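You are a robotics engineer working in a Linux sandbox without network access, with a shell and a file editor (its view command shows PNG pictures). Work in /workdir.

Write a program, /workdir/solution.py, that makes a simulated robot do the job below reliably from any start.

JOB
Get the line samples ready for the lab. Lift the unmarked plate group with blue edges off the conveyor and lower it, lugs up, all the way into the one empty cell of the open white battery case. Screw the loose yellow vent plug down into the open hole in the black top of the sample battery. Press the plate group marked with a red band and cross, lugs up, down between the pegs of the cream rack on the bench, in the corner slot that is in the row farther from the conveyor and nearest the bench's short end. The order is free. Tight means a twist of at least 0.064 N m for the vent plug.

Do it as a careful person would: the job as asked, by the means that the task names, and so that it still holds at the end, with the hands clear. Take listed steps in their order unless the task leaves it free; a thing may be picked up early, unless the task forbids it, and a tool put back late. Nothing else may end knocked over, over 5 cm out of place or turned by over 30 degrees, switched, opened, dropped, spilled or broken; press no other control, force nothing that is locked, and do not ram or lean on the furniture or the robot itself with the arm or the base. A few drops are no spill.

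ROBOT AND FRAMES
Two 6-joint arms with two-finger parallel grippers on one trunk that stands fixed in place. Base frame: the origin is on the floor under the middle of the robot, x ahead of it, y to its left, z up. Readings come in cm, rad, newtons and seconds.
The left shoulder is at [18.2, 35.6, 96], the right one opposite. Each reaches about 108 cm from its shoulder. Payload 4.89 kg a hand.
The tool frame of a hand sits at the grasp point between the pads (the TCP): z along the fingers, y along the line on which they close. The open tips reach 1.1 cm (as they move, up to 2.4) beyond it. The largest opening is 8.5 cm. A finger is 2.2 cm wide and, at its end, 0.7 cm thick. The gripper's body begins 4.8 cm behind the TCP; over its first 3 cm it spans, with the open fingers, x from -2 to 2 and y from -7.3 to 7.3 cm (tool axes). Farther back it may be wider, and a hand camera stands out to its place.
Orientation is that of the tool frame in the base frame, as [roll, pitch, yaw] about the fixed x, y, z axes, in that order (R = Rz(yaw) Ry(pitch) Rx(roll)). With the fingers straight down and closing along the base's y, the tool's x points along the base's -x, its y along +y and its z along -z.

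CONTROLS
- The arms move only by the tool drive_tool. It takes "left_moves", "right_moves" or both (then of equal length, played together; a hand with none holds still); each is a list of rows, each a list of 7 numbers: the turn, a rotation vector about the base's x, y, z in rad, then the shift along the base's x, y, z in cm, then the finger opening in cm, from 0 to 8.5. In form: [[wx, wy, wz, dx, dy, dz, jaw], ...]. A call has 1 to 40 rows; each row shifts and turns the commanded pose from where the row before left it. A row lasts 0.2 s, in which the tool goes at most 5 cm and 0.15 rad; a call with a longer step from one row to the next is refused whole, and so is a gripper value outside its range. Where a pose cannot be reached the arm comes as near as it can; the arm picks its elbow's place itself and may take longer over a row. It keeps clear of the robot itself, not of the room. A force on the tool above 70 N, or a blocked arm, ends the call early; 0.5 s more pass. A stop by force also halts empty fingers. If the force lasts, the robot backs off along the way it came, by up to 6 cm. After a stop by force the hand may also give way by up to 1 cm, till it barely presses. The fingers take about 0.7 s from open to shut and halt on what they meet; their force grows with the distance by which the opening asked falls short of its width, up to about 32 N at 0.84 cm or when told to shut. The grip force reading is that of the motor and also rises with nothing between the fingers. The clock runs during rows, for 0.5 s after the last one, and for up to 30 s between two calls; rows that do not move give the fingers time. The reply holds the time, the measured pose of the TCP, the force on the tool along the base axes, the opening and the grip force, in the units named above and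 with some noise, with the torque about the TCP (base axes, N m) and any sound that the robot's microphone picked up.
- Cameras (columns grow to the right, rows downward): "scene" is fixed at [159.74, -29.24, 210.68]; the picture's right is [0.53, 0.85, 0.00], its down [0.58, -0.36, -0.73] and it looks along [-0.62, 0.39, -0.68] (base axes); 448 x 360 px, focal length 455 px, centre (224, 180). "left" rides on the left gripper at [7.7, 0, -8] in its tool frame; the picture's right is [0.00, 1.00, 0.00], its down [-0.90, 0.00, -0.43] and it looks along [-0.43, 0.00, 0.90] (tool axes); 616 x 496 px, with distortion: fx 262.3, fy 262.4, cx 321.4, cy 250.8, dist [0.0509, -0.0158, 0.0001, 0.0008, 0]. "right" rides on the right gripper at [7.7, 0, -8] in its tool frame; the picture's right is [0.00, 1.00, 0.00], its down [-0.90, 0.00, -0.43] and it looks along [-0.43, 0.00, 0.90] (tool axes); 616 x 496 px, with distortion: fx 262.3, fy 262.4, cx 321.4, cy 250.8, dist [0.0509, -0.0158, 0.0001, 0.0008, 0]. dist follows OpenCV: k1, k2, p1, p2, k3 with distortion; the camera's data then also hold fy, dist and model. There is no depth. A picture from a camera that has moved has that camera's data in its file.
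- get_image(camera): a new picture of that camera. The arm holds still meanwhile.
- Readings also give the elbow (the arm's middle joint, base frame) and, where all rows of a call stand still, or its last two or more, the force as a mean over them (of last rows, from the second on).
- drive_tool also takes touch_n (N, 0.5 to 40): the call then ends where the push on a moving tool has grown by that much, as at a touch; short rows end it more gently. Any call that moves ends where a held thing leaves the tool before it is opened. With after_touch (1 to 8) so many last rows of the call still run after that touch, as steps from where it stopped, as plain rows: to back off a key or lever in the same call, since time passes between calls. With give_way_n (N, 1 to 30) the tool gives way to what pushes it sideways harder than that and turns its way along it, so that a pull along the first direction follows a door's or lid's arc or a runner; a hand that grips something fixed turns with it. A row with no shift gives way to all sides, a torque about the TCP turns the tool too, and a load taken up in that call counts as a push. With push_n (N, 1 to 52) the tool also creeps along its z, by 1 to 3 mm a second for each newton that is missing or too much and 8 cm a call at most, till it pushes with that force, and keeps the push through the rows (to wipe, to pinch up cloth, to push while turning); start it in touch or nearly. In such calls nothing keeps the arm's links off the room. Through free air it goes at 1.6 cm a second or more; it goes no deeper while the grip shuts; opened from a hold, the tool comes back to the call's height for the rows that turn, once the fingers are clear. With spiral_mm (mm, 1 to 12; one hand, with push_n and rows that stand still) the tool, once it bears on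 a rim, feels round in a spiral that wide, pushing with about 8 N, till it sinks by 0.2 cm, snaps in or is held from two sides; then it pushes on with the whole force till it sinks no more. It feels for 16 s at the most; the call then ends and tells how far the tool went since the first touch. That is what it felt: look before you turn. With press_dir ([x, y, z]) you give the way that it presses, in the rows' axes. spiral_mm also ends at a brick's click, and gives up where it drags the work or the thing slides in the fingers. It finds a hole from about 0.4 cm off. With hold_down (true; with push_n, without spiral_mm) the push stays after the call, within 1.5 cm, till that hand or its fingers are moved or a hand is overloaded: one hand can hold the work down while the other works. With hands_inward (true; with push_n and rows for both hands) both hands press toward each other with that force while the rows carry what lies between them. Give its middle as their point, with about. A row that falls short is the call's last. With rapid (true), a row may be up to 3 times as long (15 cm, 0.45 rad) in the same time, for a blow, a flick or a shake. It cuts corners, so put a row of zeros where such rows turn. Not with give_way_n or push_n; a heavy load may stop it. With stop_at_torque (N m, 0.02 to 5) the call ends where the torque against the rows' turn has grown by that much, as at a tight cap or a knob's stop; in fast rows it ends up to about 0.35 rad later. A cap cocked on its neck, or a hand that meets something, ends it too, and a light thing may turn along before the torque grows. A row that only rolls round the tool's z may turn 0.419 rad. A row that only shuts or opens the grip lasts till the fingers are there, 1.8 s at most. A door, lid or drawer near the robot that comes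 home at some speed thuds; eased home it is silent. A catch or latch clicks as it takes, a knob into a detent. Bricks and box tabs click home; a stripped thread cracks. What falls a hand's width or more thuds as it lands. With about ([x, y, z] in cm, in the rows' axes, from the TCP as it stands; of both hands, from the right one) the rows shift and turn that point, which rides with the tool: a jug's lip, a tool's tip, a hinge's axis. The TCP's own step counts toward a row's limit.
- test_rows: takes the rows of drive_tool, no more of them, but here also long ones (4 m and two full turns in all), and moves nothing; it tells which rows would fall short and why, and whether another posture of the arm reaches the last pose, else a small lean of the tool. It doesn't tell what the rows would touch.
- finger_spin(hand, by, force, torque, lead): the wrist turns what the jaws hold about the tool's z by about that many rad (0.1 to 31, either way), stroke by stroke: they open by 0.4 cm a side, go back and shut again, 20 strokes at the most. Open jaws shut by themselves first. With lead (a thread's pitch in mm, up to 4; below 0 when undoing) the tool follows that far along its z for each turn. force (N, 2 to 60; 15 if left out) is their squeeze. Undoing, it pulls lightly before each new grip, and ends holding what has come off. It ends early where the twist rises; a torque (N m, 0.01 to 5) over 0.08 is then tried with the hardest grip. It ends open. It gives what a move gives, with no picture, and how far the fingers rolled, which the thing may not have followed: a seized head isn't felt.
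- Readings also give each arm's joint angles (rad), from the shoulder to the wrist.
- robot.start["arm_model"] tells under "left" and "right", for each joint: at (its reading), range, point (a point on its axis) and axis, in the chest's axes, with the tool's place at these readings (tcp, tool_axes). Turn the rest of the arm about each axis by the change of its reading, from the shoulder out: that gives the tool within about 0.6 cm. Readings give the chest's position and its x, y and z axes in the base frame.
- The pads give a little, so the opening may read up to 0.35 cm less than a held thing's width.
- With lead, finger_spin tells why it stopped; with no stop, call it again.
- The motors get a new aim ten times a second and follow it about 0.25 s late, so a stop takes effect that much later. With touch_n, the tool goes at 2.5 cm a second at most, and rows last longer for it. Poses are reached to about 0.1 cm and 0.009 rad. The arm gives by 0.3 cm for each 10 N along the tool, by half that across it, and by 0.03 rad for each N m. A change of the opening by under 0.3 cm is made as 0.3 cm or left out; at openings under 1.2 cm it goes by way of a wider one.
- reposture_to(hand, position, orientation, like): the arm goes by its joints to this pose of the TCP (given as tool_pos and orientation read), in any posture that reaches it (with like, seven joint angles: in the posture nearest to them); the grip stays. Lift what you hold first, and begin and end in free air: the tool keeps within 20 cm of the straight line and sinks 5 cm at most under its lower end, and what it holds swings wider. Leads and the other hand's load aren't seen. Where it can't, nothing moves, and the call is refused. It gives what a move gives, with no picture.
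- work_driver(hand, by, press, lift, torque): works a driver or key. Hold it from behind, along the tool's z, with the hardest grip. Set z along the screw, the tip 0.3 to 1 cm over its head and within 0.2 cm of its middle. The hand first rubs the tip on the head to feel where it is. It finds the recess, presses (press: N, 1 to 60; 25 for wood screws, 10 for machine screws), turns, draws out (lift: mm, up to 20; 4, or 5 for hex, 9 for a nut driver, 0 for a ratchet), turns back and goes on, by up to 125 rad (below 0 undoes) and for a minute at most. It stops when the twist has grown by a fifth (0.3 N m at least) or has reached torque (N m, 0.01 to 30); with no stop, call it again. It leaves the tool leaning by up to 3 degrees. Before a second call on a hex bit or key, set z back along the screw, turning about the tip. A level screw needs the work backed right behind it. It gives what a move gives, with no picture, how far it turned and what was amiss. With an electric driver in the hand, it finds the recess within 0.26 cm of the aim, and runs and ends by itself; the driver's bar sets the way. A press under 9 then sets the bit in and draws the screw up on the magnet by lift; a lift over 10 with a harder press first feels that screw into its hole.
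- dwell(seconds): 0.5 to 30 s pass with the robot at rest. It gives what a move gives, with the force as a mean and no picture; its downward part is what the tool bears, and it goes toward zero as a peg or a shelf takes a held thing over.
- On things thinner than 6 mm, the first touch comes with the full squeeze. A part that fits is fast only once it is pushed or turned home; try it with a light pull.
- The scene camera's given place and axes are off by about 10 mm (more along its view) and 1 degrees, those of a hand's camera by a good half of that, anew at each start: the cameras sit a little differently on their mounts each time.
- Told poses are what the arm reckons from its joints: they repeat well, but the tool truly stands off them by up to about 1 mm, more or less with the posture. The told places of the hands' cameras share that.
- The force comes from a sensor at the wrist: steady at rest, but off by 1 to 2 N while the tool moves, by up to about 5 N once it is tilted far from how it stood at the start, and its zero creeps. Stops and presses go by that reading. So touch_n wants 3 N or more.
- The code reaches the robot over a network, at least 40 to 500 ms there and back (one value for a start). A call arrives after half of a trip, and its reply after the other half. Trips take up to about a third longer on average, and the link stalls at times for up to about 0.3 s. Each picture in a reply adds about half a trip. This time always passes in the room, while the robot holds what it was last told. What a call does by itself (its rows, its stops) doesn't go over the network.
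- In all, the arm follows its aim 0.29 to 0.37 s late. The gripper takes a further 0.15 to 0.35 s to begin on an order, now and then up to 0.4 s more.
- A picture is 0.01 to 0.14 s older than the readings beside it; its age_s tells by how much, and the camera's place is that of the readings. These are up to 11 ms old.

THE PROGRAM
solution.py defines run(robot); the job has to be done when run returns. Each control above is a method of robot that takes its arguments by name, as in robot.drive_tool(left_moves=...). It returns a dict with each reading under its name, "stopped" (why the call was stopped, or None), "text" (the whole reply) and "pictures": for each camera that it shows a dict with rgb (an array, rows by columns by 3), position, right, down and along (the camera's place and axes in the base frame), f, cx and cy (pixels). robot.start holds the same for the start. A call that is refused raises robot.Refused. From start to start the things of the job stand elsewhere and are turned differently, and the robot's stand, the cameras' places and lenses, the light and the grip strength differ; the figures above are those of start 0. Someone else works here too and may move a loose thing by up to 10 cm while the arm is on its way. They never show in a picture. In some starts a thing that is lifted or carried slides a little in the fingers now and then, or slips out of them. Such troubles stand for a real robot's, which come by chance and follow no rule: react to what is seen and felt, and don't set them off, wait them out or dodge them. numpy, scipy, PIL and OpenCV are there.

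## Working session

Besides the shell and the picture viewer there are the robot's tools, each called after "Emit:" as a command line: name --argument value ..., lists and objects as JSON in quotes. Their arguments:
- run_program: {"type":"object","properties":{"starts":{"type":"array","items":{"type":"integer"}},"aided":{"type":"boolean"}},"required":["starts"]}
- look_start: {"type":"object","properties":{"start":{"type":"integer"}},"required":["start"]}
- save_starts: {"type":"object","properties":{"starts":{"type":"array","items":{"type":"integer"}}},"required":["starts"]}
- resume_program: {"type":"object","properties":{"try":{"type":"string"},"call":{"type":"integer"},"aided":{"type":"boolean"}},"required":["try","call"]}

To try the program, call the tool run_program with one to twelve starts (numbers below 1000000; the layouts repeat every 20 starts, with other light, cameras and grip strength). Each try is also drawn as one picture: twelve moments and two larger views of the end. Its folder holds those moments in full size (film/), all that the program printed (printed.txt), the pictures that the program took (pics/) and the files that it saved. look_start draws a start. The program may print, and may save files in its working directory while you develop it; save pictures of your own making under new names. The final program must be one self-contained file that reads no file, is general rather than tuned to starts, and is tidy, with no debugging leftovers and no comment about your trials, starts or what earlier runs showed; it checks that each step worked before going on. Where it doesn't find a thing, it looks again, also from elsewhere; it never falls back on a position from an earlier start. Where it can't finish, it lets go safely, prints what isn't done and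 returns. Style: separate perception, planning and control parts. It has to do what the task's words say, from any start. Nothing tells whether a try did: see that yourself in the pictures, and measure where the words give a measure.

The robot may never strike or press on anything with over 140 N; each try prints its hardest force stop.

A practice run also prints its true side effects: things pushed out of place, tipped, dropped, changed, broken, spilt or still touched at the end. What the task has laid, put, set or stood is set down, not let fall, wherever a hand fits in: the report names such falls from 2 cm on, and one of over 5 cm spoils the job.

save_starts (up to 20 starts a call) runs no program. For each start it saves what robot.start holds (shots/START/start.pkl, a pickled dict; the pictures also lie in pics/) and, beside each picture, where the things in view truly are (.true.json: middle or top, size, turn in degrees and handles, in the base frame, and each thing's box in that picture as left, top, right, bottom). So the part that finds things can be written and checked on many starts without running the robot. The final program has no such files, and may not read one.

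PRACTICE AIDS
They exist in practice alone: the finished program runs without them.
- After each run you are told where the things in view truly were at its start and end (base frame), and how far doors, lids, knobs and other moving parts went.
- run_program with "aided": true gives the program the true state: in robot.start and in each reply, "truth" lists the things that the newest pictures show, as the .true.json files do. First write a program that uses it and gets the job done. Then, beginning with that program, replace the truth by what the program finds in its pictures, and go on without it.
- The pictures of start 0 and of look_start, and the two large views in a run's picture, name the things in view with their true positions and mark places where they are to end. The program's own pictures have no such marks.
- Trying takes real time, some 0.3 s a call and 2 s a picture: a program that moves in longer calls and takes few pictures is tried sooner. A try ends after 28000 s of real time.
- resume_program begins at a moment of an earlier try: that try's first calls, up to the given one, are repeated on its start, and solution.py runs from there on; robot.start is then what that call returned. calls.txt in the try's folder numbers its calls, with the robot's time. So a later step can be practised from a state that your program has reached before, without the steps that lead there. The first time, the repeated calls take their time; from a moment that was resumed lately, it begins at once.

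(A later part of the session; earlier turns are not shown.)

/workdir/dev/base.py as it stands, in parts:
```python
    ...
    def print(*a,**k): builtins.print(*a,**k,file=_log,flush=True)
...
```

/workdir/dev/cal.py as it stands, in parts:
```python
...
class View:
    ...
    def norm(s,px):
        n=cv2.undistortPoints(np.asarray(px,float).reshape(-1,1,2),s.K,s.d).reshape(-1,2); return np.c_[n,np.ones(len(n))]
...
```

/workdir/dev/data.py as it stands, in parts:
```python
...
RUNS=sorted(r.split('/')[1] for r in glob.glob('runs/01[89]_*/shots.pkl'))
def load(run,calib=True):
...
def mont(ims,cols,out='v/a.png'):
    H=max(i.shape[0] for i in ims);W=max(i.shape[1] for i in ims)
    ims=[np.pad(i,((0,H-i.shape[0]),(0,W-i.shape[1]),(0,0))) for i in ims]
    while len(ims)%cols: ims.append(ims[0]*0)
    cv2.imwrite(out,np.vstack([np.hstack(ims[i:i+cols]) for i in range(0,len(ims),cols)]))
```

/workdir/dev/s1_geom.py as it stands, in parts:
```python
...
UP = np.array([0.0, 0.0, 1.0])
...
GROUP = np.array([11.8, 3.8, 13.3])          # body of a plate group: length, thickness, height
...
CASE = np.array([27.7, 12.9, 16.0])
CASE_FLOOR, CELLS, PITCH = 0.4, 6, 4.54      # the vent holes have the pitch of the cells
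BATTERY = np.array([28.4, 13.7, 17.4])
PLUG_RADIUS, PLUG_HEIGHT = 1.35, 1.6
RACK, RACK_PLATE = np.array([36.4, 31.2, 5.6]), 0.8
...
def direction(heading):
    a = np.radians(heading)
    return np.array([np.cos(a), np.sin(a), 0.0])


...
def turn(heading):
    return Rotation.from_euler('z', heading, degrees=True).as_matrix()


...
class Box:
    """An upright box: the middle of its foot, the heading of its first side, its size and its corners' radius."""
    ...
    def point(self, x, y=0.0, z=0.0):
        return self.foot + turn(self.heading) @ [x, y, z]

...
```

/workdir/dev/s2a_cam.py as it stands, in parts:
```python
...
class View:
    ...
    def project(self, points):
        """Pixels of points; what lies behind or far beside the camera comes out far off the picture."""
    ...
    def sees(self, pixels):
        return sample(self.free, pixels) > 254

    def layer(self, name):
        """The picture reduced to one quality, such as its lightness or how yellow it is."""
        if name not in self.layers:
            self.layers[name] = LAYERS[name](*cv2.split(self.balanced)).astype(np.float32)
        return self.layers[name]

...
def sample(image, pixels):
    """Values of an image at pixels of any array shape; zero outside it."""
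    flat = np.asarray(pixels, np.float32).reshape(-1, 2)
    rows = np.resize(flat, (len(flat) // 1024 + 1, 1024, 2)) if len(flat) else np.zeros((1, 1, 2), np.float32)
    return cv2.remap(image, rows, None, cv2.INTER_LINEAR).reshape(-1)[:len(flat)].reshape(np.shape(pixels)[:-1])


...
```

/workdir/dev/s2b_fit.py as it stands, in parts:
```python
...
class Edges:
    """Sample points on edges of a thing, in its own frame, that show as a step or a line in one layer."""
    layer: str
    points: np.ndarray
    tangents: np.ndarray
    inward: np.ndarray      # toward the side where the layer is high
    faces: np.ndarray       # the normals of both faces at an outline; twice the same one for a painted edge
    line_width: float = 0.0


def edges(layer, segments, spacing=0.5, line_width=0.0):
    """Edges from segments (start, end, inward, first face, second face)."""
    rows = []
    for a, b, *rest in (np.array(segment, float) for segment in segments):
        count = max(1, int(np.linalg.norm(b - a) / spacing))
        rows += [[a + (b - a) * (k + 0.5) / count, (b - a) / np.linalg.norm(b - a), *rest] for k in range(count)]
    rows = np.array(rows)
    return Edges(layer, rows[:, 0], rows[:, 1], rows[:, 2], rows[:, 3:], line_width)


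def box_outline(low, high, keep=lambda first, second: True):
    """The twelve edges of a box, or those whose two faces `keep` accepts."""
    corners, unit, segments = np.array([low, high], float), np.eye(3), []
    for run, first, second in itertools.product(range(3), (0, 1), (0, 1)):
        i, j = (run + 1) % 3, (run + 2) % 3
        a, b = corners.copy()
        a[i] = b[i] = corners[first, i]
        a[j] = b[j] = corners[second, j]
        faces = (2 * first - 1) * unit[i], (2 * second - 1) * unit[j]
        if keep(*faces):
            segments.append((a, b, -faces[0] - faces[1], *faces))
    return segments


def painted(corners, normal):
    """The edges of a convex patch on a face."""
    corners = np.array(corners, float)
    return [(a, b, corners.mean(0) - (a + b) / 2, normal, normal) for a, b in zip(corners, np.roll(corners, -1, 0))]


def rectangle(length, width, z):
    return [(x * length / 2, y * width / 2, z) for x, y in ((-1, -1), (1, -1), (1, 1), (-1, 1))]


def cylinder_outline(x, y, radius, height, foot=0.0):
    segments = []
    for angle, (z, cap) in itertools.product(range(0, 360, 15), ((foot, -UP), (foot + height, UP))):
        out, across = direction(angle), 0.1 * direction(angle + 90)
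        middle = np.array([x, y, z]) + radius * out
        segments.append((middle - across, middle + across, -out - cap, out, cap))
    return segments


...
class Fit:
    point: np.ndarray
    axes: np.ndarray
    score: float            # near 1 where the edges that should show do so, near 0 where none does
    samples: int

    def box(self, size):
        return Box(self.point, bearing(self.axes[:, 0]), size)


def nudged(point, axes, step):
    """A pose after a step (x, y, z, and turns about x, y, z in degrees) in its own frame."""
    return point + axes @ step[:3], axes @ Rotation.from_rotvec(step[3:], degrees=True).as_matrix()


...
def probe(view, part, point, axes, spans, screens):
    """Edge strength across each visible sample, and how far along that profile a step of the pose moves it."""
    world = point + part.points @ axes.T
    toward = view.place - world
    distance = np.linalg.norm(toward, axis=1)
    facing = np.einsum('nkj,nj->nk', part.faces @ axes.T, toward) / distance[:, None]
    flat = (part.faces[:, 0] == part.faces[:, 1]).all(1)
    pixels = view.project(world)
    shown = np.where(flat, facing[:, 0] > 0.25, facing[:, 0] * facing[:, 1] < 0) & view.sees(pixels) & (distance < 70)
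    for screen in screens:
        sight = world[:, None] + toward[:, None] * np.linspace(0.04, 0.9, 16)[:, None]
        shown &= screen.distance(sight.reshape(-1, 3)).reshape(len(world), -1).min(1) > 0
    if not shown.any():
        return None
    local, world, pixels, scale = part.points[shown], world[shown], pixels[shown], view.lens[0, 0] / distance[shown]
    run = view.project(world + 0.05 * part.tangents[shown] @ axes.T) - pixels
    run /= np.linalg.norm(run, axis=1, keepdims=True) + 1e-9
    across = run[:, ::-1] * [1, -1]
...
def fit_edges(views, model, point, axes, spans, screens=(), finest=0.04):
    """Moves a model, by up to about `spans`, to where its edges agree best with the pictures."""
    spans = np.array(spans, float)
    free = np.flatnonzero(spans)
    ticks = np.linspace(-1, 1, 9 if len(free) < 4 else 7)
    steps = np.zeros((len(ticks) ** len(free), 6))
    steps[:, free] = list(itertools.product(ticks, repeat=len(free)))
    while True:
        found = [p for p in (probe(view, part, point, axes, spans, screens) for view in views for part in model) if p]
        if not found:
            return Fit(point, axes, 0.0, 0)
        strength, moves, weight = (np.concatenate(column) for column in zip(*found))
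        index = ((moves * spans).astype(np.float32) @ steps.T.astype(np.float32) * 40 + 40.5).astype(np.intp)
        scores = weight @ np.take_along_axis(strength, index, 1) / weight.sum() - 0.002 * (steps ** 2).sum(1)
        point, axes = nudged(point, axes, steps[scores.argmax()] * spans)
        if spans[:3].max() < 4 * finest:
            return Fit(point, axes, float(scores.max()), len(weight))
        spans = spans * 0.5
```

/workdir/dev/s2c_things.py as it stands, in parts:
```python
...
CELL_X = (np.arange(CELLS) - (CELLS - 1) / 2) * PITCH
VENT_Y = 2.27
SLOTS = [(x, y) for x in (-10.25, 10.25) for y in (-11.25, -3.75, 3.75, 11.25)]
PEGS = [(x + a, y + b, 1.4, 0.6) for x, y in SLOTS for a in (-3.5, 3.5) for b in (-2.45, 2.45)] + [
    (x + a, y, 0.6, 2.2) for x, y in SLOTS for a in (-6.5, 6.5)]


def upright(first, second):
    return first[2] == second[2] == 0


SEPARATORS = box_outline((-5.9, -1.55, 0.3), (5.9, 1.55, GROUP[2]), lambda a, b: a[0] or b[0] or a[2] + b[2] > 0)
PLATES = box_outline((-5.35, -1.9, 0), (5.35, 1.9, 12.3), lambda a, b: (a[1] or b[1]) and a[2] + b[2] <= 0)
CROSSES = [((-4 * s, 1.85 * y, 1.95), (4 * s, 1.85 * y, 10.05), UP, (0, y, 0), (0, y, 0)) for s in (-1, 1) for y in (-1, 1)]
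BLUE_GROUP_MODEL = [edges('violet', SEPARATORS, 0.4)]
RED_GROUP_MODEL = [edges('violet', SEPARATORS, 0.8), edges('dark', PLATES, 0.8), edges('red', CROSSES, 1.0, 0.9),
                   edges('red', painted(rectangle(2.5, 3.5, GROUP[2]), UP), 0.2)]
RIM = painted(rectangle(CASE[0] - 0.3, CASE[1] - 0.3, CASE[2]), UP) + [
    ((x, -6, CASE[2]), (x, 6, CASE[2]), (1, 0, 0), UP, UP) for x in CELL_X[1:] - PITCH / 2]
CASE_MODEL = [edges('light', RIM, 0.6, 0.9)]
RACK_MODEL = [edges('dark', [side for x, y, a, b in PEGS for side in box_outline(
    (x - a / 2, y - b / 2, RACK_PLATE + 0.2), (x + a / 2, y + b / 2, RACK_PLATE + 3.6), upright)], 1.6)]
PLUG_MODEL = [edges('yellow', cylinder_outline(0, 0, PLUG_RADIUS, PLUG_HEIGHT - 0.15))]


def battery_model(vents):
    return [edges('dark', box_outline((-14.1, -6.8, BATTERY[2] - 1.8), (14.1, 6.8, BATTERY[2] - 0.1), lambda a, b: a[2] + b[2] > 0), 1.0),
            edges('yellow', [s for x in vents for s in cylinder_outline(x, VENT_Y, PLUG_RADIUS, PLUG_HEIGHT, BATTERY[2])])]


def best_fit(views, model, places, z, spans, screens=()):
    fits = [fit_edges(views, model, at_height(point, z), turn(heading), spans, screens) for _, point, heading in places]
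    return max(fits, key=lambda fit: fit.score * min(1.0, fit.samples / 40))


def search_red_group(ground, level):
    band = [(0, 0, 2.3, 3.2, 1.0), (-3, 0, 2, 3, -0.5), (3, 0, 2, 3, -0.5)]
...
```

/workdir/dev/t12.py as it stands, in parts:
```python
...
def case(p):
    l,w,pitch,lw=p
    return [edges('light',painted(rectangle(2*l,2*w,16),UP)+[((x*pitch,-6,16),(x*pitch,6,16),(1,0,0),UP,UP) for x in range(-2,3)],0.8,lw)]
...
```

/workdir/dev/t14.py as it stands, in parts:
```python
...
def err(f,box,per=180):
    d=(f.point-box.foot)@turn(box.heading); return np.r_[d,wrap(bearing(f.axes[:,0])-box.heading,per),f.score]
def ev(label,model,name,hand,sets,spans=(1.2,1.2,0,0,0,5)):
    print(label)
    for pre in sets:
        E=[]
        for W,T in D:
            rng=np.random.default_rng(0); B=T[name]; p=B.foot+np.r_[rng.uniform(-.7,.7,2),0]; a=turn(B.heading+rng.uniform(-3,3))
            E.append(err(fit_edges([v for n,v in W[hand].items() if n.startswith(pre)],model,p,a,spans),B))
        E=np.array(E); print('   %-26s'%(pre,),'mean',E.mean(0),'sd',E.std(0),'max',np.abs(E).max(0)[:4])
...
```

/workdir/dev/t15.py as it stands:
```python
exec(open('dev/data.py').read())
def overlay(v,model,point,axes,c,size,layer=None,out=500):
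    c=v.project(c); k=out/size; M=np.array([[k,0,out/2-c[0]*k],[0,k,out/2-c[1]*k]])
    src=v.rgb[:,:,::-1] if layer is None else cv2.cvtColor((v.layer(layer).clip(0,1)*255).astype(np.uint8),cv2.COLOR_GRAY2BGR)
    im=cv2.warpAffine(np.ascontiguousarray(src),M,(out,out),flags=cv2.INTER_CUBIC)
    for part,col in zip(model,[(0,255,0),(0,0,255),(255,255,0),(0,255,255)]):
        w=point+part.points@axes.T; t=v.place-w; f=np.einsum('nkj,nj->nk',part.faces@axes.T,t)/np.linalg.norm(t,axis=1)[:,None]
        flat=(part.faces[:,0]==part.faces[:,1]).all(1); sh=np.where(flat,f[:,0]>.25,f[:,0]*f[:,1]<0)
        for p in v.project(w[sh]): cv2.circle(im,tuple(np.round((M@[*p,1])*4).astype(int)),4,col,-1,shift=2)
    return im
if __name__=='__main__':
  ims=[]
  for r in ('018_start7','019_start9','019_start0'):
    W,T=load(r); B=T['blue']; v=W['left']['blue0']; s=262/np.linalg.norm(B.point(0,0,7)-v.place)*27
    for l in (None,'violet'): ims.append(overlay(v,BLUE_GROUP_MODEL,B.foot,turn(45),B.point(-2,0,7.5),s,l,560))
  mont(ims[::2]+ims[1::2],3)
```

View /workdir/v/a.png

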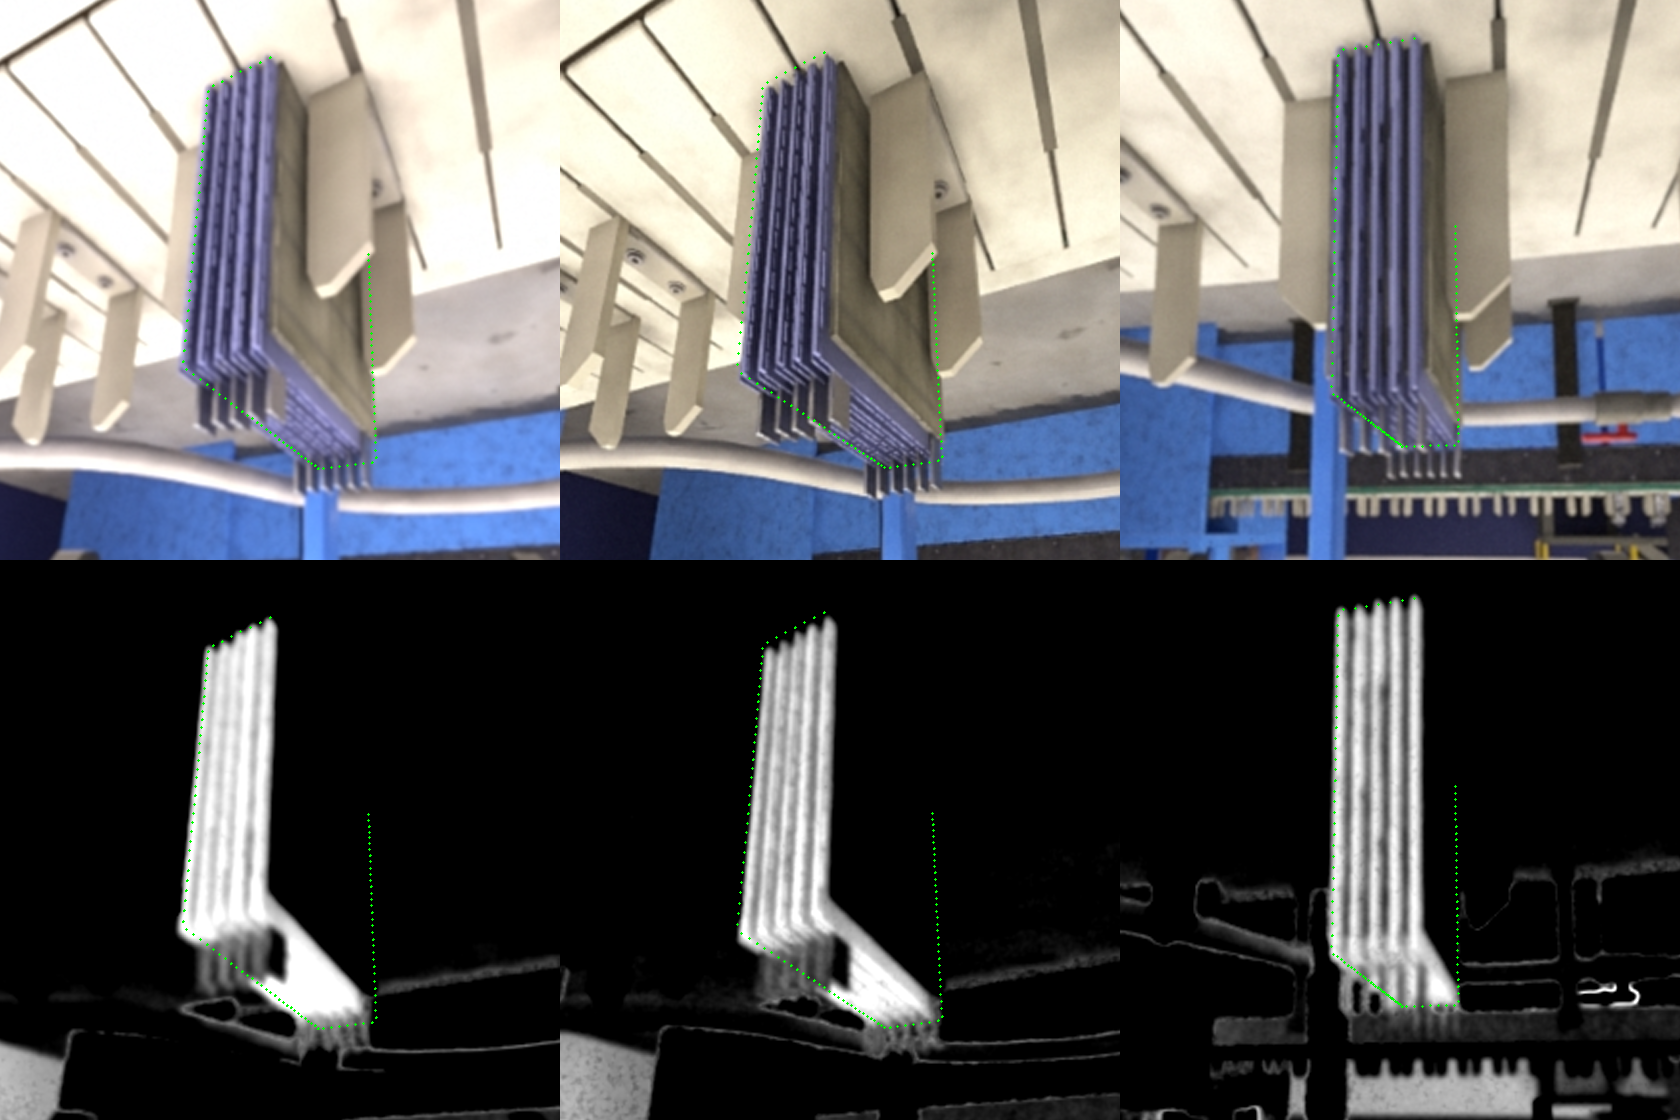

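```bash
cd /workdir; python - <<'E'
p='dev/s2b_fit.py'; s=open(p).read()
s=s.replace("""    faces: np.ndarray       # the normals of both faces at an outline; twice the same one for a painted edge
""","""    faces: np.ndarray       # two normals: the edge shows where the first faces the camera and the second does not
""")
old=s[s.index("def edges(layer"):s.index("def rectangle(")]
new='''def edges(layer, segments, spacing=0.5, line_width=0.0):
    """Edges from segments (start, end, inward, shown face, hidden face)."""
    rows = []
    for a, b, *rest in (np.array(segment, float) for segment in segments):
        count = max(1, int(np.linalg.norm(b - a) / spacing))
        rows += [[a + (b - a) * (k + 0.5) / count, (b - a) / np.linalg.norm(b - a), *rest] for k in range(count)]
    rows = np.array(rows)
    return Edges(layer, rows[:, 0], rows[:, 1], rows[:, 2], rows[:, 3:], line_width)


def mirrored(segments):
    """The segments with their mirror images in x and y."""
    return [np.array(segment) * [x, y, 1] for segment in segments for x in (-1, 1) for y in (-1, 1)]


def box_outline(low, high, keep):
    """The edges of a box whose shown and hidden face `keep` accepts."""
    corners, segments = np.array([low, high], float), []
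    for (i, j), first, second in itertools.product(itertools.permutations(range(3), 2), (0, 1), (0, 1)):
        a, b = corners.copy()
        a[i] = b[i] = corners[first, i]
        a[j] = b[j] = corners[second, j]
        faces = (2 * first - 1) * np.eye(3)[i], (2 * second - 1) * np.eye(3)[j]
        if keep(*faces):
            segments.append((a, b, -faces[0] - faces[1], *faces))
    return segments


def painted(corners):
    """The edges of a convex patch on a level face."""
    corners = np.array(corners, float)
    return [(a, b, corners.mean(0) - (a + b) / 2, UP, -UP) for a, b in zip(corners, np.roll(corners, -1, 0))]


'''
s=s.replace(old,new)
s=s.replace("""        segments.append((middle - across, middle + across, -out - cap, out, cap))
""","""        segments += [(middle - across, middle + across, -out - cap, *faces) for faces in ((out, cap), (cap, out))]
""")
s=s.replace("""    flat = (part.faces[:, 0] == part.faces[:, 1]).all(1)
    pixels = view.project(world)
    shown = np.where(flat, facing[:, 0] > 0.25, facing[:, 0] * facing[:, 1] < 0) & view.sees(pixels) & (distance < 70)
""","""    flat = (part.faces[:, 0] == -part.faces[:, 1]).all(1)
    pixels = view.project(world)
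    shown = (facing[:, 0] > 0.25 * flat) & (facing[:, 1] < 0) & view.sees(pixels) & (distance < 70)
""")
open(p,'w').write(s)
p='dev/s2c_things.py'; s=open(p).read()
old=s[s.index("def upright("):s.index("RACK_MODEL")]
new='''def upright(first, second):
    return first[2] == second[2] == 0


def upper(first, second):
    return first[2] + second[2] > 0


END, SIDE = np.eye(3)[:2]
SEPARATORS = mirrored([((5.8, 1.55, 0.5), (5.8, 1.55, 13), -END - SIDE, END, SIDE),
                       ((5.8, 1.55, 0.5), (5.8, 1.55, 13), -END - SIDE, 0.7 * (END + SIDE), END),
                       ((5.35, 1.6, 0.5), (5.35, 1.6, 12), END - SIDE, END, -SIDE),
                       ((5.9, 0, 0.4), (5.9, 1.5, 0.4), UP, END, -UP),
                       ((5.8, 0, 13.3), (5.8, 1.5, 13.3), -UP, END, UP),
                       ((0, 1.5, 13.3), (3.4, 1.5, 13.3), -UP - SIDE, UP, SIDE),
                       ((0, 1.5, 13.3), (3.4, 1.5, 13.3), -UP - SIDE, SIDE, UP),
                       ((0, 1.8, 12.3), (5.2, 1.8, 12.3), UP - SIDE, SIDE, -SIDE)])
SEAMS = [((5.85 * x, y, 1), (5.85 * x, y, 12.8), SIDE, x * END, -x * END) for x in (-1, 1) for y in 0.68 * np.arange(-2, 3)]
PLATES = box_outline((-5.35, -1.9, 0), (5.35, 1.9, 12.3), lambda a, b: (a[1] or b[1]) and not upper(a, b))
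CROSSES = mirrored([((-4, 1.85, 1.95), (4, 1.85, 10.05), UP, SIDE, -SIDE)])
BLUE_GROUP_MODEL = [edges('violet', SEPARATORS, 0.4), edges('violet', SEAMS, 1.0, 0.34)]
RED_GROUP_MODEL = [edges('violet', SEPARATORS, 0.8), edges('dark', PLATES, 0.8), edges('red', CROSSES, 1.0, 0.9),
                   edges('red', painted(rectangle(2.5, 3.5, GROUP[2])), 0.2)]
WALL_X = np.r_[CELL_X - PITCH / 2, CELL_X[-1] + PITCH / 2] * 1.005
CASE_MODEL = [edges('light', [side for x in WALL_X for side in box_outline(
    (x - 0.14, -6.1, 0), (x + 0.14, 6.1, CASE[2]), lambda a, b: upper(a, b) and not a[1] + b[1])] + [
    side for y in (-6.3, 6.3) for side in box_outline(
        (-13.5, y - 0.14, 0), (13.5, y + 0.14, CASE[2]), lambda a, b: upper(a, b) and not a[0] + b[0])])]
'''
s=s.replace(old,new).replace("lambda a, b: a[2] + b[2] > 0), 1.0)","upper), 1.0)")
open(p,'w').write(s)
p='dev/t15.py'; s=open(p).read()
s=s.replace("flat=(part.faces[:,0]==part.faces[:,1]).all(1); sh=np.where(flat,f[:,0]>.25,f[:,0]*f[:,1]<0)","flat=(part.faces[:,0]==-part.faces[:,1]).all(1); sh=(f[:,0]>.25*flat)&(f[:,1]<0)")
open(p,'w').write(s)
p='dev/t14.py'; s=open(p).read()
s=s[:s.index("if __name__")]+"""if __name__=='__main__':
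    sets=[('s',),('blue0',),('blue1',),('blue',),('blue','s5')]
    ev('no seams',BLUE_GROUP_MODEL[:1],'blue','left',sets)
    ev('seams',BLUE_GROUP_MODEL,'blue','left',sets)
    ev('z free',BLUE_GROUP_MODEL,'blue','left',sets[3:],(1,1,.6,0,0,4))
    ev('red',RED_GROUP_MODEL,'red','right',[('s',),('red0',),('red1',),('red',)])
    ev('red as blue',BLUE_GROUP_MODEL,'red','right',[('s',),('red0',),('red1',),('red',)])
    ev('case',CASE_MODEL,'case','left',[('s',),('case',)]); ev('case',CASE_MODEL,'case','right',[('s',),('case',)])
"""
open(p,'w').write(s)
E
python dev/t14.py
```

```text
no seams
   ('s',)                     mean [ 0.1  -0.28  0.   -1.68  0.82] sd [0.12 0.12 0.   0.42 0.02] max [0.25 0.49 0.   2.44]
   ('blue0',)                 mean [ 0.04 -0.21  0.   -0.86  0.84] sd [0.22 0.22 0.   1.38 0.05] max [0.51 0.47 0.   3.54]
   ('blue1',)                 mean [-0.05 -0.19  0.   -1.09  0.78] sd [0.26 0.4  0.   3.19 0.02] max [0.54 1.11 0.   8.69]
   ('blue',)                  mean [ 0.02 -0.18  0.   -1.07  0.77] sd [0.15 0.22 0.   1.52 0.03] max [0.32 0.45 0.   3.54]
   ('blue', 's5')             mean [ 0.03 -0.2   0.   -1.17  0.77] sd [0.14 0.19 0.   1.26 0.03] max [0.32 0.45 0.   3.07]
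seams
   ('s',)                     mean [ 0.1  -0.27  0.   -1.99  0.65] sd [0.11 0.09 0.   0.4  0.03] max [0.21 0.45 0.   2.6 ]
   ('blue0',)                 mean [ 0.01 -0.23  0.   -1.19  0.84] sd [0.25 0.22 0.   1.52 0.04] max [0.51 0.5  0.   4.16]
   ('blue1',)                 mean [ 0.   -0.17  0.   -0.94  0.83] sd [0.21 0.43 0.   3.51 0.01] max [0.5  1.14 0.   9.16]
   ('blue',)                  mean [ 0.02 -0.17  0.   -1.13  0.81] sd [0.11 0.2  0.   1.35 0.02] max [0.24 0.48 0.   2.44]
   ('blue', 's5')             mean [ 0.02 -0.2   0.   -1.33  0.75] sd [0.11 0.22 0.   1.7  0.02] max [0.24 0.49 0.   3.54]
z free
   ('blue',)                  mean [-0.06 -0.09  0.31 -0.36  0.83] sd [0.12 0.15 0.25 0.85 0.03] max [0.24 0.41 0.52 1.75]
   ('blue', 's5')             mean [-0.02 -0.04  0.37  0.1   0.78] sd [0.1  0.11 0.17 0.54 0.02] max [0.17 0.24 0.68 1.41]
red
   ('s',)                     mean [ 0.01  0.02  0.   -0.    0.76] sd [0.05 0.08 0.   0.28 0.03] max [0.1  0.12 0.   0.57]
   ('red0',)                  mean [ 0.    0.06  0.   -0.12  0.76] sd [0.06 0.06 0.   0.29 0.02] max [0.12 0.16 0.   0.57]
   ('red1',)                  mean [0.01 0.03 0.   0.33 0.67] sd [0.06 0.05 0.   0.2  0.03] max [0.11 0.12 0.   0.84]
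   ('red',)                   mean [-0.01  0.04  0.    0.35  0.7 ] sd [0.05 0.05 0.   0.26 0.04] max [0.11 0.12 0.   1.  ]
red as blue
   ('s',)                     mean [ 0.01  0.03  0.   -0.08  0.72] sd [0.06 0.09 0.   0.6  0.02] max [0.1  0.16 0.   0.88]
   ('red0',)                  mean [-0.11  0.15  0.   -0.66  0.69] sd [0.07 0.07 0.   0.13 0.01] max [0.25 0.24 0.   0.88]
   ('red1',)                  mean [-0.01 -0.12  0.   -1.43  0.66] sd [0.06 0.12 0.   1.27 0.01] max [0.15 0.37 0.   4.16]
   ('red',)                   mean [-0.05  0.11  0.    1.11  0.63] sd [0.06 0.05 0.   0.29 0.02] max [0.19 0.2  0.   1.78]
case
   ('s',)                     mean [-0.04 -0.05  0.   -0.    0.74] sd [0.11 0.06 0.   0.08 0.08] max [0.26 0.18 0.   0.1 ]
   ('case',)                  mean [-0.05 -0.03  0.   -0.04  0.76] sd [0.1  0.04 0.   0.08 0.07] max [0.23 0.1  0.   0.1 ]
case
   ('s',)                     mean [-0.04 -0.02  0.    0.08  0.83] sd [0.07 0.09 0.   0.05 0.04] max [0.19 0.18 0.   0.21]
   ('case',)                  mean [-0.03 -0.    0.   -0.    0.72] sd [0.05 0.09 0.   0.13 0.09] max [0.11 0.16 0.   0.25]
```

```bash
cd /workdir; cat > dev/t16.py <<'E'
exec(open('dev/t14.py').read().split("if __name__")[0])
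for r,(W,T) in zip(RUNS,D):
    B=T['blue']; o=[]
    for pre in (('blue','s5','s4'),):
        vs=[v for n,v in W['left'].items() if n.startswith(pre)]
        f=fit_edges(vs,BLUE_GROUP_MODEL,B.foot,turn(45),(.6,.6,.6,0,0,0)); o.append(err(f,B))
    B=T['case']; f=fit_edges([v for n,v in W['left'].items() if n[0] in'sc'],CASE_MODEL,B.foot,turn(45),(.6,.6,.6,0,0,0)); o.append(err(f,B))
    print(r,*o,T['E']['left']*[57.3,57.3,57.3,1,1,1])
def model(p):
    x,y,zb,zt,xp,yp,zp,yq=p
    return [edges('violet',mirrored([((x,y,0.5),(x,y,13),-END-SIDE,END,SIDE),((xp,yp,0.5),(xp,yp,12),END-SIDE,END,-SIDE),((5.9,0,zb),(5.9,1.5,zb),UP,END,-UP),
      ((0,1.5,zt),(3.4,1.5,zt),-UP-SIDE,UP,SIDE),((0,yq,zp),(5.2,yq,zp),UP-SIDE,SIDE,-SIDE)]),.4)]
def opt(items,p):
    p=np.array(p,float)
    sc=lambda p:np.mean([fit_edges(v,model(p),B.foot,turn(B.heading),[.1,.1,.1,0,0,0]).score for v,B in items])
    best=sc(p)
    for st in (.2,.1,.05):
        for i in (1,2,3,5,6,0,4):
            for sg in (1,-1):
                while True:
                    q=p.copy(); q[i]+=sg*st; s=sc(q)
                    if s<=best+2e-4: break
                    p,best=q,s
    print(p,best)
p=[5.8,1.55,.4,13.3,5.35,1.6,12.3,1.8]
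opt([([v for n,v in W['left'].items() if n.startswith('blue')],T['blue']) for W,T in D],p)
opt([([v for n,v in W['right'].items() if n.startswith(('red','s5'))],T['red']) for W,T in D],p)
E
python dev/t16.py
```

```text
018_start7 [-0.   -0.22  0.3   0.    0.74] [-0.08 -0.11  0.11  0.    0.65] [ 0.61  0.24 -0.49 -0.01  0.26 -0.25]
018_start8 [ 0.08 -0.    0.49  0.    0.8 ] [ 0.07 -0.04  0.04  0.    0.85] [-0.45  0.   -0.11 -0.21 -0.18  0.58]
019_start0 [-0.15 -0.04  0.41  0.    0.76] [-0.15 -0.    0.11  0.    0.77] [-0.55 -0.15  0.13  0.46 -0.18 -0.89]
019_start13 [0.   0.   0.49 0.   0.78] [-0.04  0.    0.08  0.    0.74] [-0.31  0.17  0.08 -0.3   0.42  0.18]
019_start15 [-0.11 -0.    0.45  0.    0.77] [-0.04 -0.04  0.08  0.    0.81] [-0.06 -0.02 -0.15 -0.17 -0.13  0.74]
019_start2 [-0.07 -0.07  0.22  0.    0.76] [-0.26 -0.    0.    0.    0.78] [ 0.23  0.17 -0.11 -0.14  0.2   1.12]
019_start3 [-0.04  0.    0.71  0.    0.78] [0.   0.04 0.19 0.   0.79] [-0.    0.31  0.05  0.09  0.1  -0.57]
019_start9 [ 0.15 -0.08  0.41  0.    0.74] [ 0.08 -0.04  0.04  0.    0.81] [ 0.08  0.04  0.07  0.71 -0.18  0.93]
[ 5.9   1.55  0.4  13.7   5.55  1.6  12.8   1.8 ] 0.824195780573316
[ 5.75  1.6   1.6  13.35  5.35  1.6  12.75  1.8 ] 0.6424962546682805
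```

```bash
cd /workdir; python - <<'E'
p='dev/s2c_things.py'; s=open(p).read()
old=s[s.index("SEPARATORS = "):s.index("SEAMS")]
new='''SEPARATORS = mirrored([((5.85, 1.55, 0.5), (5.85, 1.55, 13), -END - SIDE, END, SIDE),
                       ((5.85, 1.55, 0.5), (5.85, 1.55, 13), -END - SIDE, 0.7 * (END + SIDE), END),
                       ((5.5, 1.6, 0.5), (5.5, 1.6, 12), END - SIDE, END, -SIDE),
                       ((5.9, 0, 0.4), (5.9, 1.5, 0.4), UP, END, -UP),
                       ((5.8, 0, 13.6), (5.8, 1.5, 13.6), -UP, END, UP),
                       ((0, 1.5, 13.6), (3.4, 1.5, 13.6), -UP - SIDE, UP, SIDE),
                       ((0, 1.5, 13.6), (3.4, 1.5, 13.6), -UP - SIDE, SIDE, UP),
                       ((0, 1.8, 12.8), (5.2, 1.8, 12.8), UP - SIDE, SIDE, -SIDE)])
'''
s=s.replace(old,new)
open(p,'w').write(s)
p='dev/t14.py'; s=open(p).read()
s=s.replace("    ev('case',CASE","    #ev('case',CASE").replace("    ev('no seams'","    #ev('no seams'")
open(p,'w').write(s)
E
python dev/t14.py
cat > dev/t17.py <<'E'
exec(open('dev/t15.py').read().split("if __name__")[0])
ims=[]
for r in RUNS[:6]:
    W,T=load(r); B=T['bat']
    for n in('bat0','bat1'):
        v=W['right'][n]; c=B.point(-10,2,18); s=262/np.linalg.norm(c-v.place)*13
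        ims.append(overlay(v,battery_model(CELL_X[1:]),B.foot,turn(B.heading),c,s,None,380))
mont(ims,4)
E
python dev/t17.py
```

```text
seams
   ('s',)                     mean [ 0.11 -0.05  0.   -0.04  0.69] sd [0.12 0.06 0.   0.68 0.03] max [0.22 0.12 0.   1.19]
   ('blue0',)                 mean [-0.07 -0.05  0.   -0.23  0.87] sd [0.12 0.07 0.   0.61 0.03] max [0.23 0.17 0.   1.5 ]
   ('blue1',)                 mean [-0.05 -0.02  0.    0.14  0.85] sd [0.12 0.11 0.   0.66 0.01] max [0.23 0.18 0.   1.31]
   ('blue',)                  mean [ 0.01 -0.04  0.   -0.    0.84] sd [0.09 0.06 0.   0.32 0.02] max [0.15 0.14 0.   0.68]
   ('blue', 's5')             mean [ 0.03 -0.04  0.    0.06  0.8 ] sd [0.09 0.06 0.   0.33 0.02] max [0.18 0.14 0.   0.68]
z free
   ('blue',)                  mean [-0.05 -0.04  0.13 -0.05  0.85] sd [0.11 0.07 0.16 0.31 0.02] max [0.24 0.16 0.48 0.75]
   ('blue', 's5')             mean [ 0.01 -0.04  0.08 -0.    0.8 ] sd [0.09 0.08 0.15 0.33 0.02] max [0.17 0.19 0.38 0.75]
red
   ('s',)                     mean [ 0.01 -0.    0.    0.33  0.76] sd [0.05 0.08 0.   0.23 0.03] max [0.11 0.14 0.   0.68]
   ('red0',)                  mean [ 0.    0.04  0.   -0.    0.78] sd [0.06 0.06 0.   0.16 0.02] max [0.12 0.12 0.   0.25]
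   ('red1',)                  mean [0.02 0.02 0.   0.23 0.69] sd [0.05 0.05 0.   0.29 0.02] max [0.11 0.09 0.   0.84]
   ('red',)                   mean [0.01 0.03 0.   0.25 0.72] sd [0.05 0.05 0.   0.26 0.03] max [0.11 0.12 0.   0.84]
red as blue
   ('s',)                     mean [-0.   -0.09  0.    0.18  0.77] sd [0.07 0.08 0.   0.38 0.02] max [0.15 0.25 0.   0.68]
   ('red0',)                  mean [-0.01 -0.03  0.   -0.66  0.7 ] sd [0.07 0.07 0.   0.11 0.01] max [0.15 0.12 0.   0.88]
   ('red1',)                  mean [ 0.03 -0.12  0.   -1.37  0.67] sd [0.07 0.18 0.   2.15 0.03] max [0.12 0.56 0.   6.5 ]
   ('red',)                   mean [ 0.02 -0.03  0.   -0.43  0.68] sd [0.06 0.05 0.   0.51 0.01] max [0.11 0.12 0.   0.88]
```

View /workdir/v/a.png

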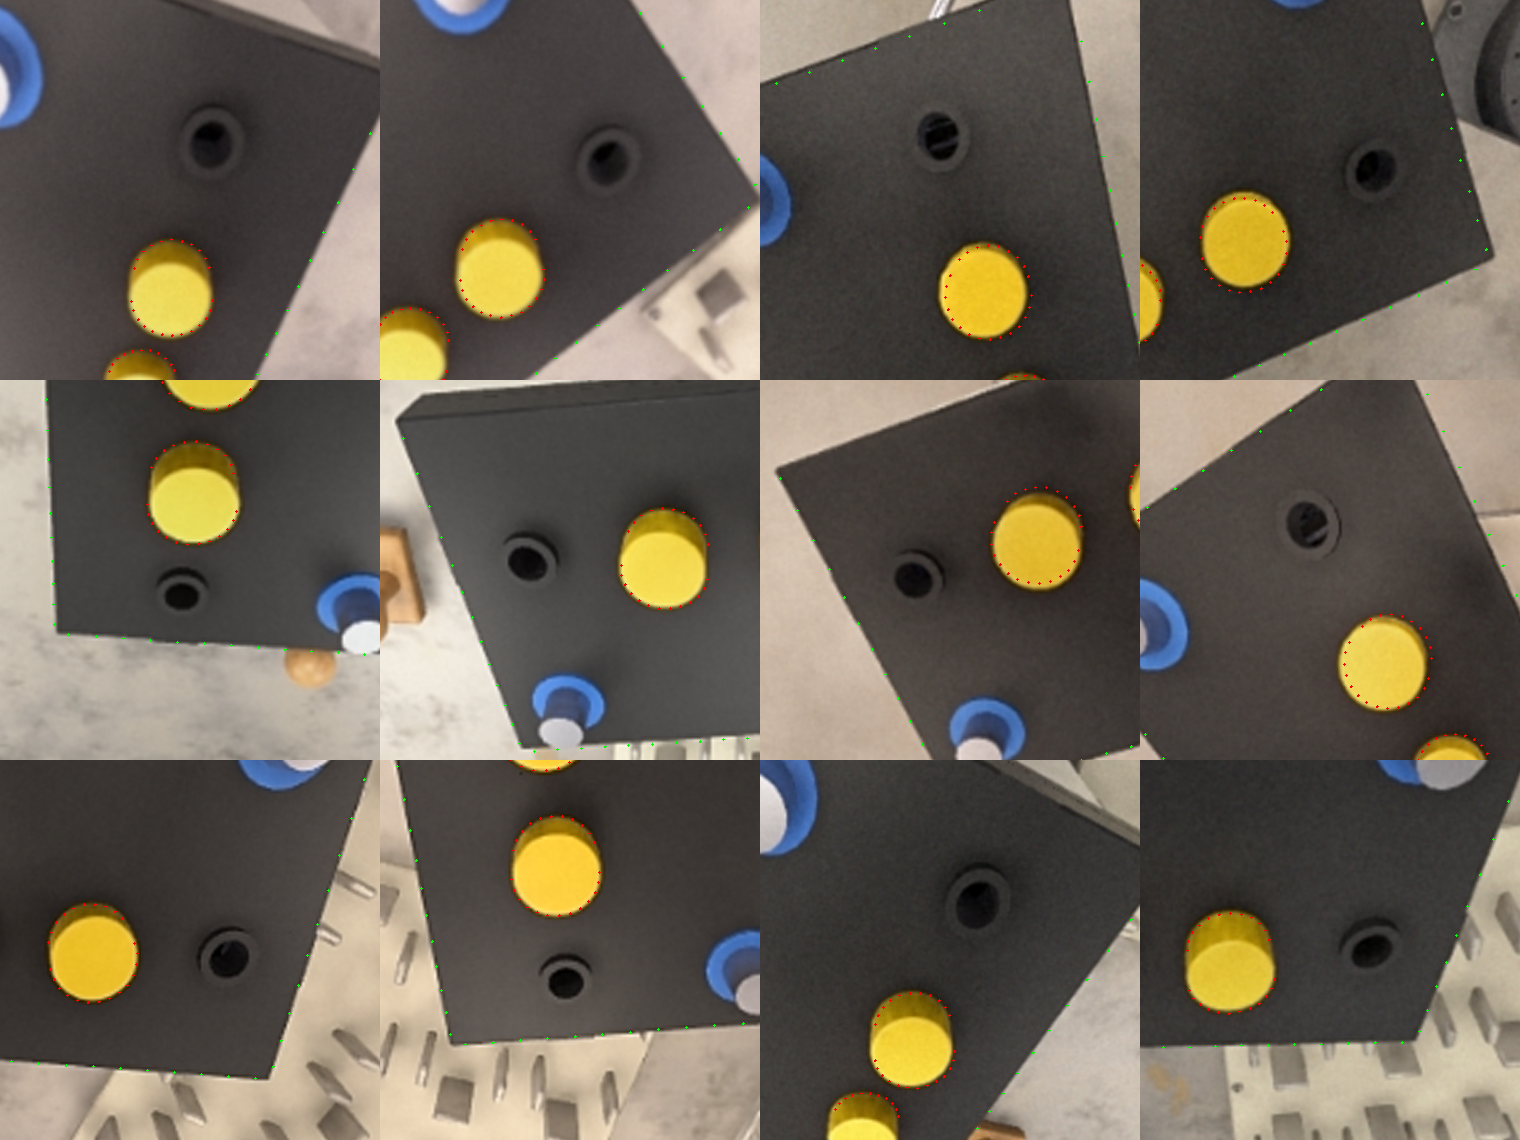

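```bash
cd /workdir; python - <<'E'
p='dev/s2b_fit.py'; s=open(p).read()
s=s.replace("""    samples: int

    def box""","""    weakest: float          # the same for the part of the model that agrees least
    samples: int

    def box""")
old=s[s.index("        found = [p for p in"):s.index("        spans = spans * 0.5")]
new='''        found = [(*seen, np.full(len(seen[0]), k)) for view in views for k, part in enumerate(model)
                 if (seen := probe(view, part, point, axes, spans, screens))]
        if not found:
            return Fit(point, axes, 0.0, 0.0, 0)
        strength, moves, weight, part = (np.concatenate(column) for column in zip(*found))
        index = ((moves * spans).astype(np.float32) @ steps.T.astype(np.float32) * 40 + 40.5).astype(np.intp)
        agreement = np.take_along_axis(strength, index, 1)
        scores = weight @ agreement / weight.sum() - 0.002 * (steps ** 2).sum(1)
        best = scores.argmax()
        point, axes = nudged(point, axes, steps[best] * spans)
        if spans[:3].max() < 4 * finest:
            weakest = min(agreement[part == k, best].mean() for k in set(part))
            return Fit(point, axes, float(scores[best]), float(weakest), len(weight))
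'''
s=s.replace(old,new)
open(p,'w').write(s)
p='dev/s2c_things.py'; s=open(p).read()
old=s[s.index("WALL_X = "):s.index("def best_fit")]
new='''WALL_X = np.r_[CELL_X - PITCH / 2, CELL_X[-1] + PITCH / 2] * 1.005
CASE_MODEL = [edges('light', box_outline((x - 0.14, -6.1, 0), (x + 0.14, 6.1, CASE[2]), upper_without(SIDE))) for x in WALL_X]
CASE_MODEL += [edges('light', box_outline((-13.5, y - 0.14, 0), (13.5, y + 0.14, CASE[2]), upper_without(END))) for y in (-6.3, 6.3)]
RACK_MODEL = [edges('dark', [side for x, y, a, b in pegs_of(slot) for side in box_outline(
    (x - a / 2, y - b / 2, RACK_PLATE + 0.2), (x + a / 2, y + b / 2, RACK_PLATE + 3.6), upright)], 1.6) for slot in SLOTS]
PLUG_MODEL = [edges('yellow', cylinder_outline(0, 0, PLUG_RADIUS, PLUG_HEIGHT - 0.15))]
BATTERY_MODEL = [edges('dark', box_outline((-14.1, -6.8, 15.6), (14.1, 6.8, 17.3), upper_without(face)), 1.0) for face in (END, SIDE)]
BATTERY_MODEL += [edges('yellow', [s for x in CELL_X for s in cylinder_outline(x, VENT_Y, PLUG_RADIUS, PLUG_HEIGHT, BATTERY[2])])]
BORE_MODEL = [edges('dark', painted([0.65 * direction(angle) for angle in range(0, 360, 15)]))]


'''
s=s.replace(old,new)
s=s.replace("""PEGS = [(x + a, y + b, 1.4, 0.6) for x, y in SLOTS for a in (-3.5, 3.5) for b in (-2.45, 2.45)] + [
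    (x + a, y, 0.6, 2.2) for x, y in SLOTS for a in (-6.5, 6.5)]
""","""END, SIDE = np.eye(3)[:2]


def pegs_of(slot):
    \"\"\"The pegs round a slot of the rack, as (x, y, length, width).\"\"\"
    x, y = slot
    return [(x + a, y + b, 1.4, 0.6) for a in (-3.5, 3.5) for b in (-2.45, 2.45)] + [(x + a, y, 0.6, 2.2) for a in (-6.5, 6.5)]
""")
s=s.replace("""    return first[2] + second[2] > 0


END, SIDE = np.eye(3)[:2]
""","""    return first[2] + second[2] > 0


def upper_without(face):
    return lambda first, second: upper(first, second) and not (first + second) @ face


PEGS = [peg for slot in SLOTS for peg in pegs_of(slot)]
""")
open(p,'w').write(s)
E
cat > dev/t18.py <<'E'
exec(open('dev/t14.py').read().split("if __name__")[0])
def cell_texture(views,case):
    out=[]
    for x in CELL_X:
        pts=np.array([[case.point(x+a,y,13.6) for a in np.arange(-1.5,1.5,.1)] for y in np.arange(-3,3.1,.5)]); tot=cnt=0
        for v in views:
            rim=(pts+(v.place-pts)*(2.4/(v.place[2]-pts[...,2:]))-case.foot)@turn(case.heading)
            px=v.project(pts); ok=v.sees(px)&(np.abs(rim[...,0]-x)<1.8)&(np.abs(rim[...,1])<5.8)&(np.linalg.norm(pts-v.place,axis=-1)<36)
            val=sample(v.layer('light'),px); d=np.abs(val[:,:-6]+val[:,6:]-2*val[:,3:-3]); ok=ok[:,:-6]&ok[:,6:]
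            tot+=(d*ok).sum(); cnt+=ok.sum()
        out.append(tot/max(cnt,1) if cnt>30 else np.nan)
    return np.array(out)
for r,(W,T) in zip(RUNS,D):
    T['rack']=Box(T['slot']+10.25*U-11.25*V-.8*UP,45,RACK)
    print(r)
    for name,m,hand,shifts in (('case',CASE_MODEL,'left',((0,0),(4.55,0),(-4.55,0))),('rack',RACK_MODEL,'right',((0,0),(0,7.5),(0,-7.5),(7,0),(-7,0),(20.5,0))),('bat',BATTERY_MODEL,'right',((0,0),(4.55,0),(-4.55,0)))):
        B=T[name]; o=[]
        for pre in ('s',name):
            vs=[v for n,v in W[hand].items() if n.startswith(pre)]
            o.append(' '.join('%.2f/%.2f'%(f.score,f.weakest) for f in (fit_edges(vs,m,B.point(*s),turn(B.heading),(1,1,0,0,0,4),[T[k] for k in('bat','case') if k!=name]) for s in shifts)))
        print('  ',name,' | '.join(o))
    vs=[v for n,v in W['right'].items() if n.startswith('bat')]; B=T['bat']; f=fit_edges(vs,BATTERY_MODEL,B.foot,turn(B.heading),(1,1,0,0,0,4)); b=f.box(BATTERY)
    h=b.point(CELL_X[0],VENT_Y,18.2); g=fit_edges(vs,BORE_MODEL,h,f.axes,(.4,.4,0,0,0,0)); P=T['plugs'][1:]; P=P[np.argsort((P-B.foot)@direction(B.heading))]
    tr=np.polyval(np.polyfit(range(1,len(P)+1),P,1),0)
    print('   hole row',(h-tr)[:2]@f.axes[:2,:2],'bore',(g.point-tr)[:2]@f.axes[:2,:2],'%.2f'%g.score,'cells',cell_texture([v for n,v in W['left'].items() if n.startswith('case')],T['case'])*10,cell_texture([W['right']['case0']],T['case'])*10)
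E
python dev/t18.py
```

```text
018_start7
   case 0.60/0.21 0.55/0.21 0.57/0.06 | 0.63/0.02 0.63/0.24 0.57/0.02
   rack 0.69/0.49 0.56/0.14 0.57/0.05 0.38/0.31 0.28/0.25 0.68/0.66 | 0.48/0.40 0.41/0.13 0.44/0.06 0.25/0.14 0.22/0.19 0.45/0.08
   bat 0.43/0.24 0.66/0.09 0.27/0.01 | 0.56/0.44 0.56/0.03 0.42/0.01
   hole row [-0.06  0.06] bore [-0.06 -0.09] 0.54 cells [1.78 1.87 1.49 0.21 1.04 0.81] [ nan 1.47 1.38 0.07  nan  nan]
018_start8
   case 0.84/0.74 0.72/0.08 0.77/0.09 | 0.88/0.82 0.81/0.04 0.82/0.10
   rack 0.70/0.63 0.58/0.10 0.58/0.08 0.37/0.26 0.35/0.27 0.66/0.60 | 0.48/0.36 0.39/0.08 0.45/0.06 0.24/0.14 0.24/0.18 0.51/0.05
   bat 0.55/0.46 0.47/0.11 0.43/0.04 | 0.53/0.40 0.47/0.07 0.41/0.06
   hole row [-0.05  0.09] bore [ 0.02 -0.01] 0.63 cells [1.8  2.11 2.06 0.23 1.53 1.28] [2.17 2.08 2.23 0.13 1.41  nan]
019_start0
   case 0.69/0.38 0.63/0.08 0.64/0.10 | 0.78/0.49 0.73/0.05 0.72/0.04
   rack 0.74/0.69 0.61/0.10 0.64/0.05 0.41/0.07 0.38/0.25 0.75/0.74 | 0.54/0.36 0.45/0.14 0.46/0.05 0.27/0.16 0.26/0.20 0.51/0.11
   bat 0.58/0.54 0.52/0.04 0.48/0.06 | 0.54/0.48 0.54/0.04 0.43/0.09
   hole row [-0.09  0.16] bore [0.08 0.29] 0.50 cells [1.39 1.66 1.61 0.19 1.07 0.93] [ nan 1.62 1.52 0.09  nan  nan]
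019_start13
   case 0.73/0.34 0.66/0.09 0.68/0.06 | 0.72/0.33 0.70/0.33 0.66/0.04
   rack 0.71/0.60 0.60/0.13 0.60/0.06 0.37/0.29 0.34/0.27 0.65/0.61 | 0.48/0.35 0.40/0.12 0.45/0.04 0.24/0.10 0.24/0.19 0.49/0.03
   bat 0.52/0.47 0.44/0.09 0.41/0.04 | 0.55/0.43 0.49/0.04 0.38/0.03
   hole row [-0.03  0.07] bore [0.07 0.02] 0.63 cells [1.84 1.89 1.76 0.23 1.38 1.28] [1.86 1.32 1.42 0.08 1.03  nan]
019_start15
   case 0.77/0.66 0.64/0.10 0.73/0.05 | 0.82/0.75 0.75/0.05 0.78/0.12
   rack 0.71/0.65 0.57/0.09 0.56/0.10 0.40/0.34 0.35/0.29 0.73/0.68 | 0.52/0.22 0.44/0.09 0.44/0.05 0.26/0.10 0.27/0.15 0.51/0.03
   bat 0.58/0.51 0.55/0.06 0.43/0.09 | 0.62/0.50 0.57/0.06 0.45/0.09
   hole row [-0.07  0.05] bore [ 0.11 -0.08] 0.68 cells [1.52 1.72 1.59 0.2  1.06 0.97] [ nan 1.83 2.15 0.11 1.68  nan]
019_start2
   case 0.81/0.65 0.69/0.04 0.76/0.09 | 0.78/0.64 0.71/0.04 0.74/0.11
   rack 0.68/0.59 0.58/0.13 0.61/0.08 0.37/0.30 0.31/0.28 0.66/0.61 | 0.42/0.22 0.35/0.14 0.39/0.07 0.24/0.14 0.22/0.15 0.45/0.10
   bat 0.48/0.41 0.58/0.01 0.36/0.02 | 0.53/0.45 0.50/0.18 0.40/0.04
   hole row [0.06 0.05] bore [ 0.11 -0.2 ] 0.46 cells [1.85 1.98 1.91 0.19 1.45 1.  ] [ nan 1.63 1.96 0.09  nan  nan]
019_start3
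   case 0.65/0.50 0.58/0.08 0.61/0.08 | 0.68/0.38 0.64/0.03 0.66/0.02
   rack 0.74/0.63 0.61/0.08 0.60/0.06 0.39/0.32 0.37/0.28 0.74/0.70 | 0.54/0.43 0.44/0.05 0.50/0.03 0.27/0.13 0.25/0.23 0.54/0.00
   bat 0.55/0.48 0.52/0.11 0.41/0.02 | 0.57/0.45 0.51/0.06 0.43/0.03
   hole row [-0.08  0.26] bore [-0.    0.14] 0.62 cells [1.29 1.48 1.49 0.2  1.03 0.92] [ nan 2.04 1.55 0.12 1.95  nan]
019_start9
   case 0.83/0.67 0.69/0.13 0.79/0.03 | 0.81/0.66 0.72/0.04 0.75/0.05
   rack 0.74/0.43 0.60/0.14 0.60/0.10 0.40/0.00 0.40/0.24 0.72/0.69 | 0.55/0.40 0.45/0.08 0.47/0.06 0.27/0.14 0.26/0.23 0.51/0.08
   bat 0.54/0.46 0.47/0.04 0.45/0.12 | 0.58/0.48 0.57/0.03 0.43/0.07
   hole row [0.1  0.09] bore [0.27 0.09] 0.59 cells [1.65 1.9  1.71 0.19 1.16 1.19] [ nan 1.89 2.08 0.09 1.88  nan]
```

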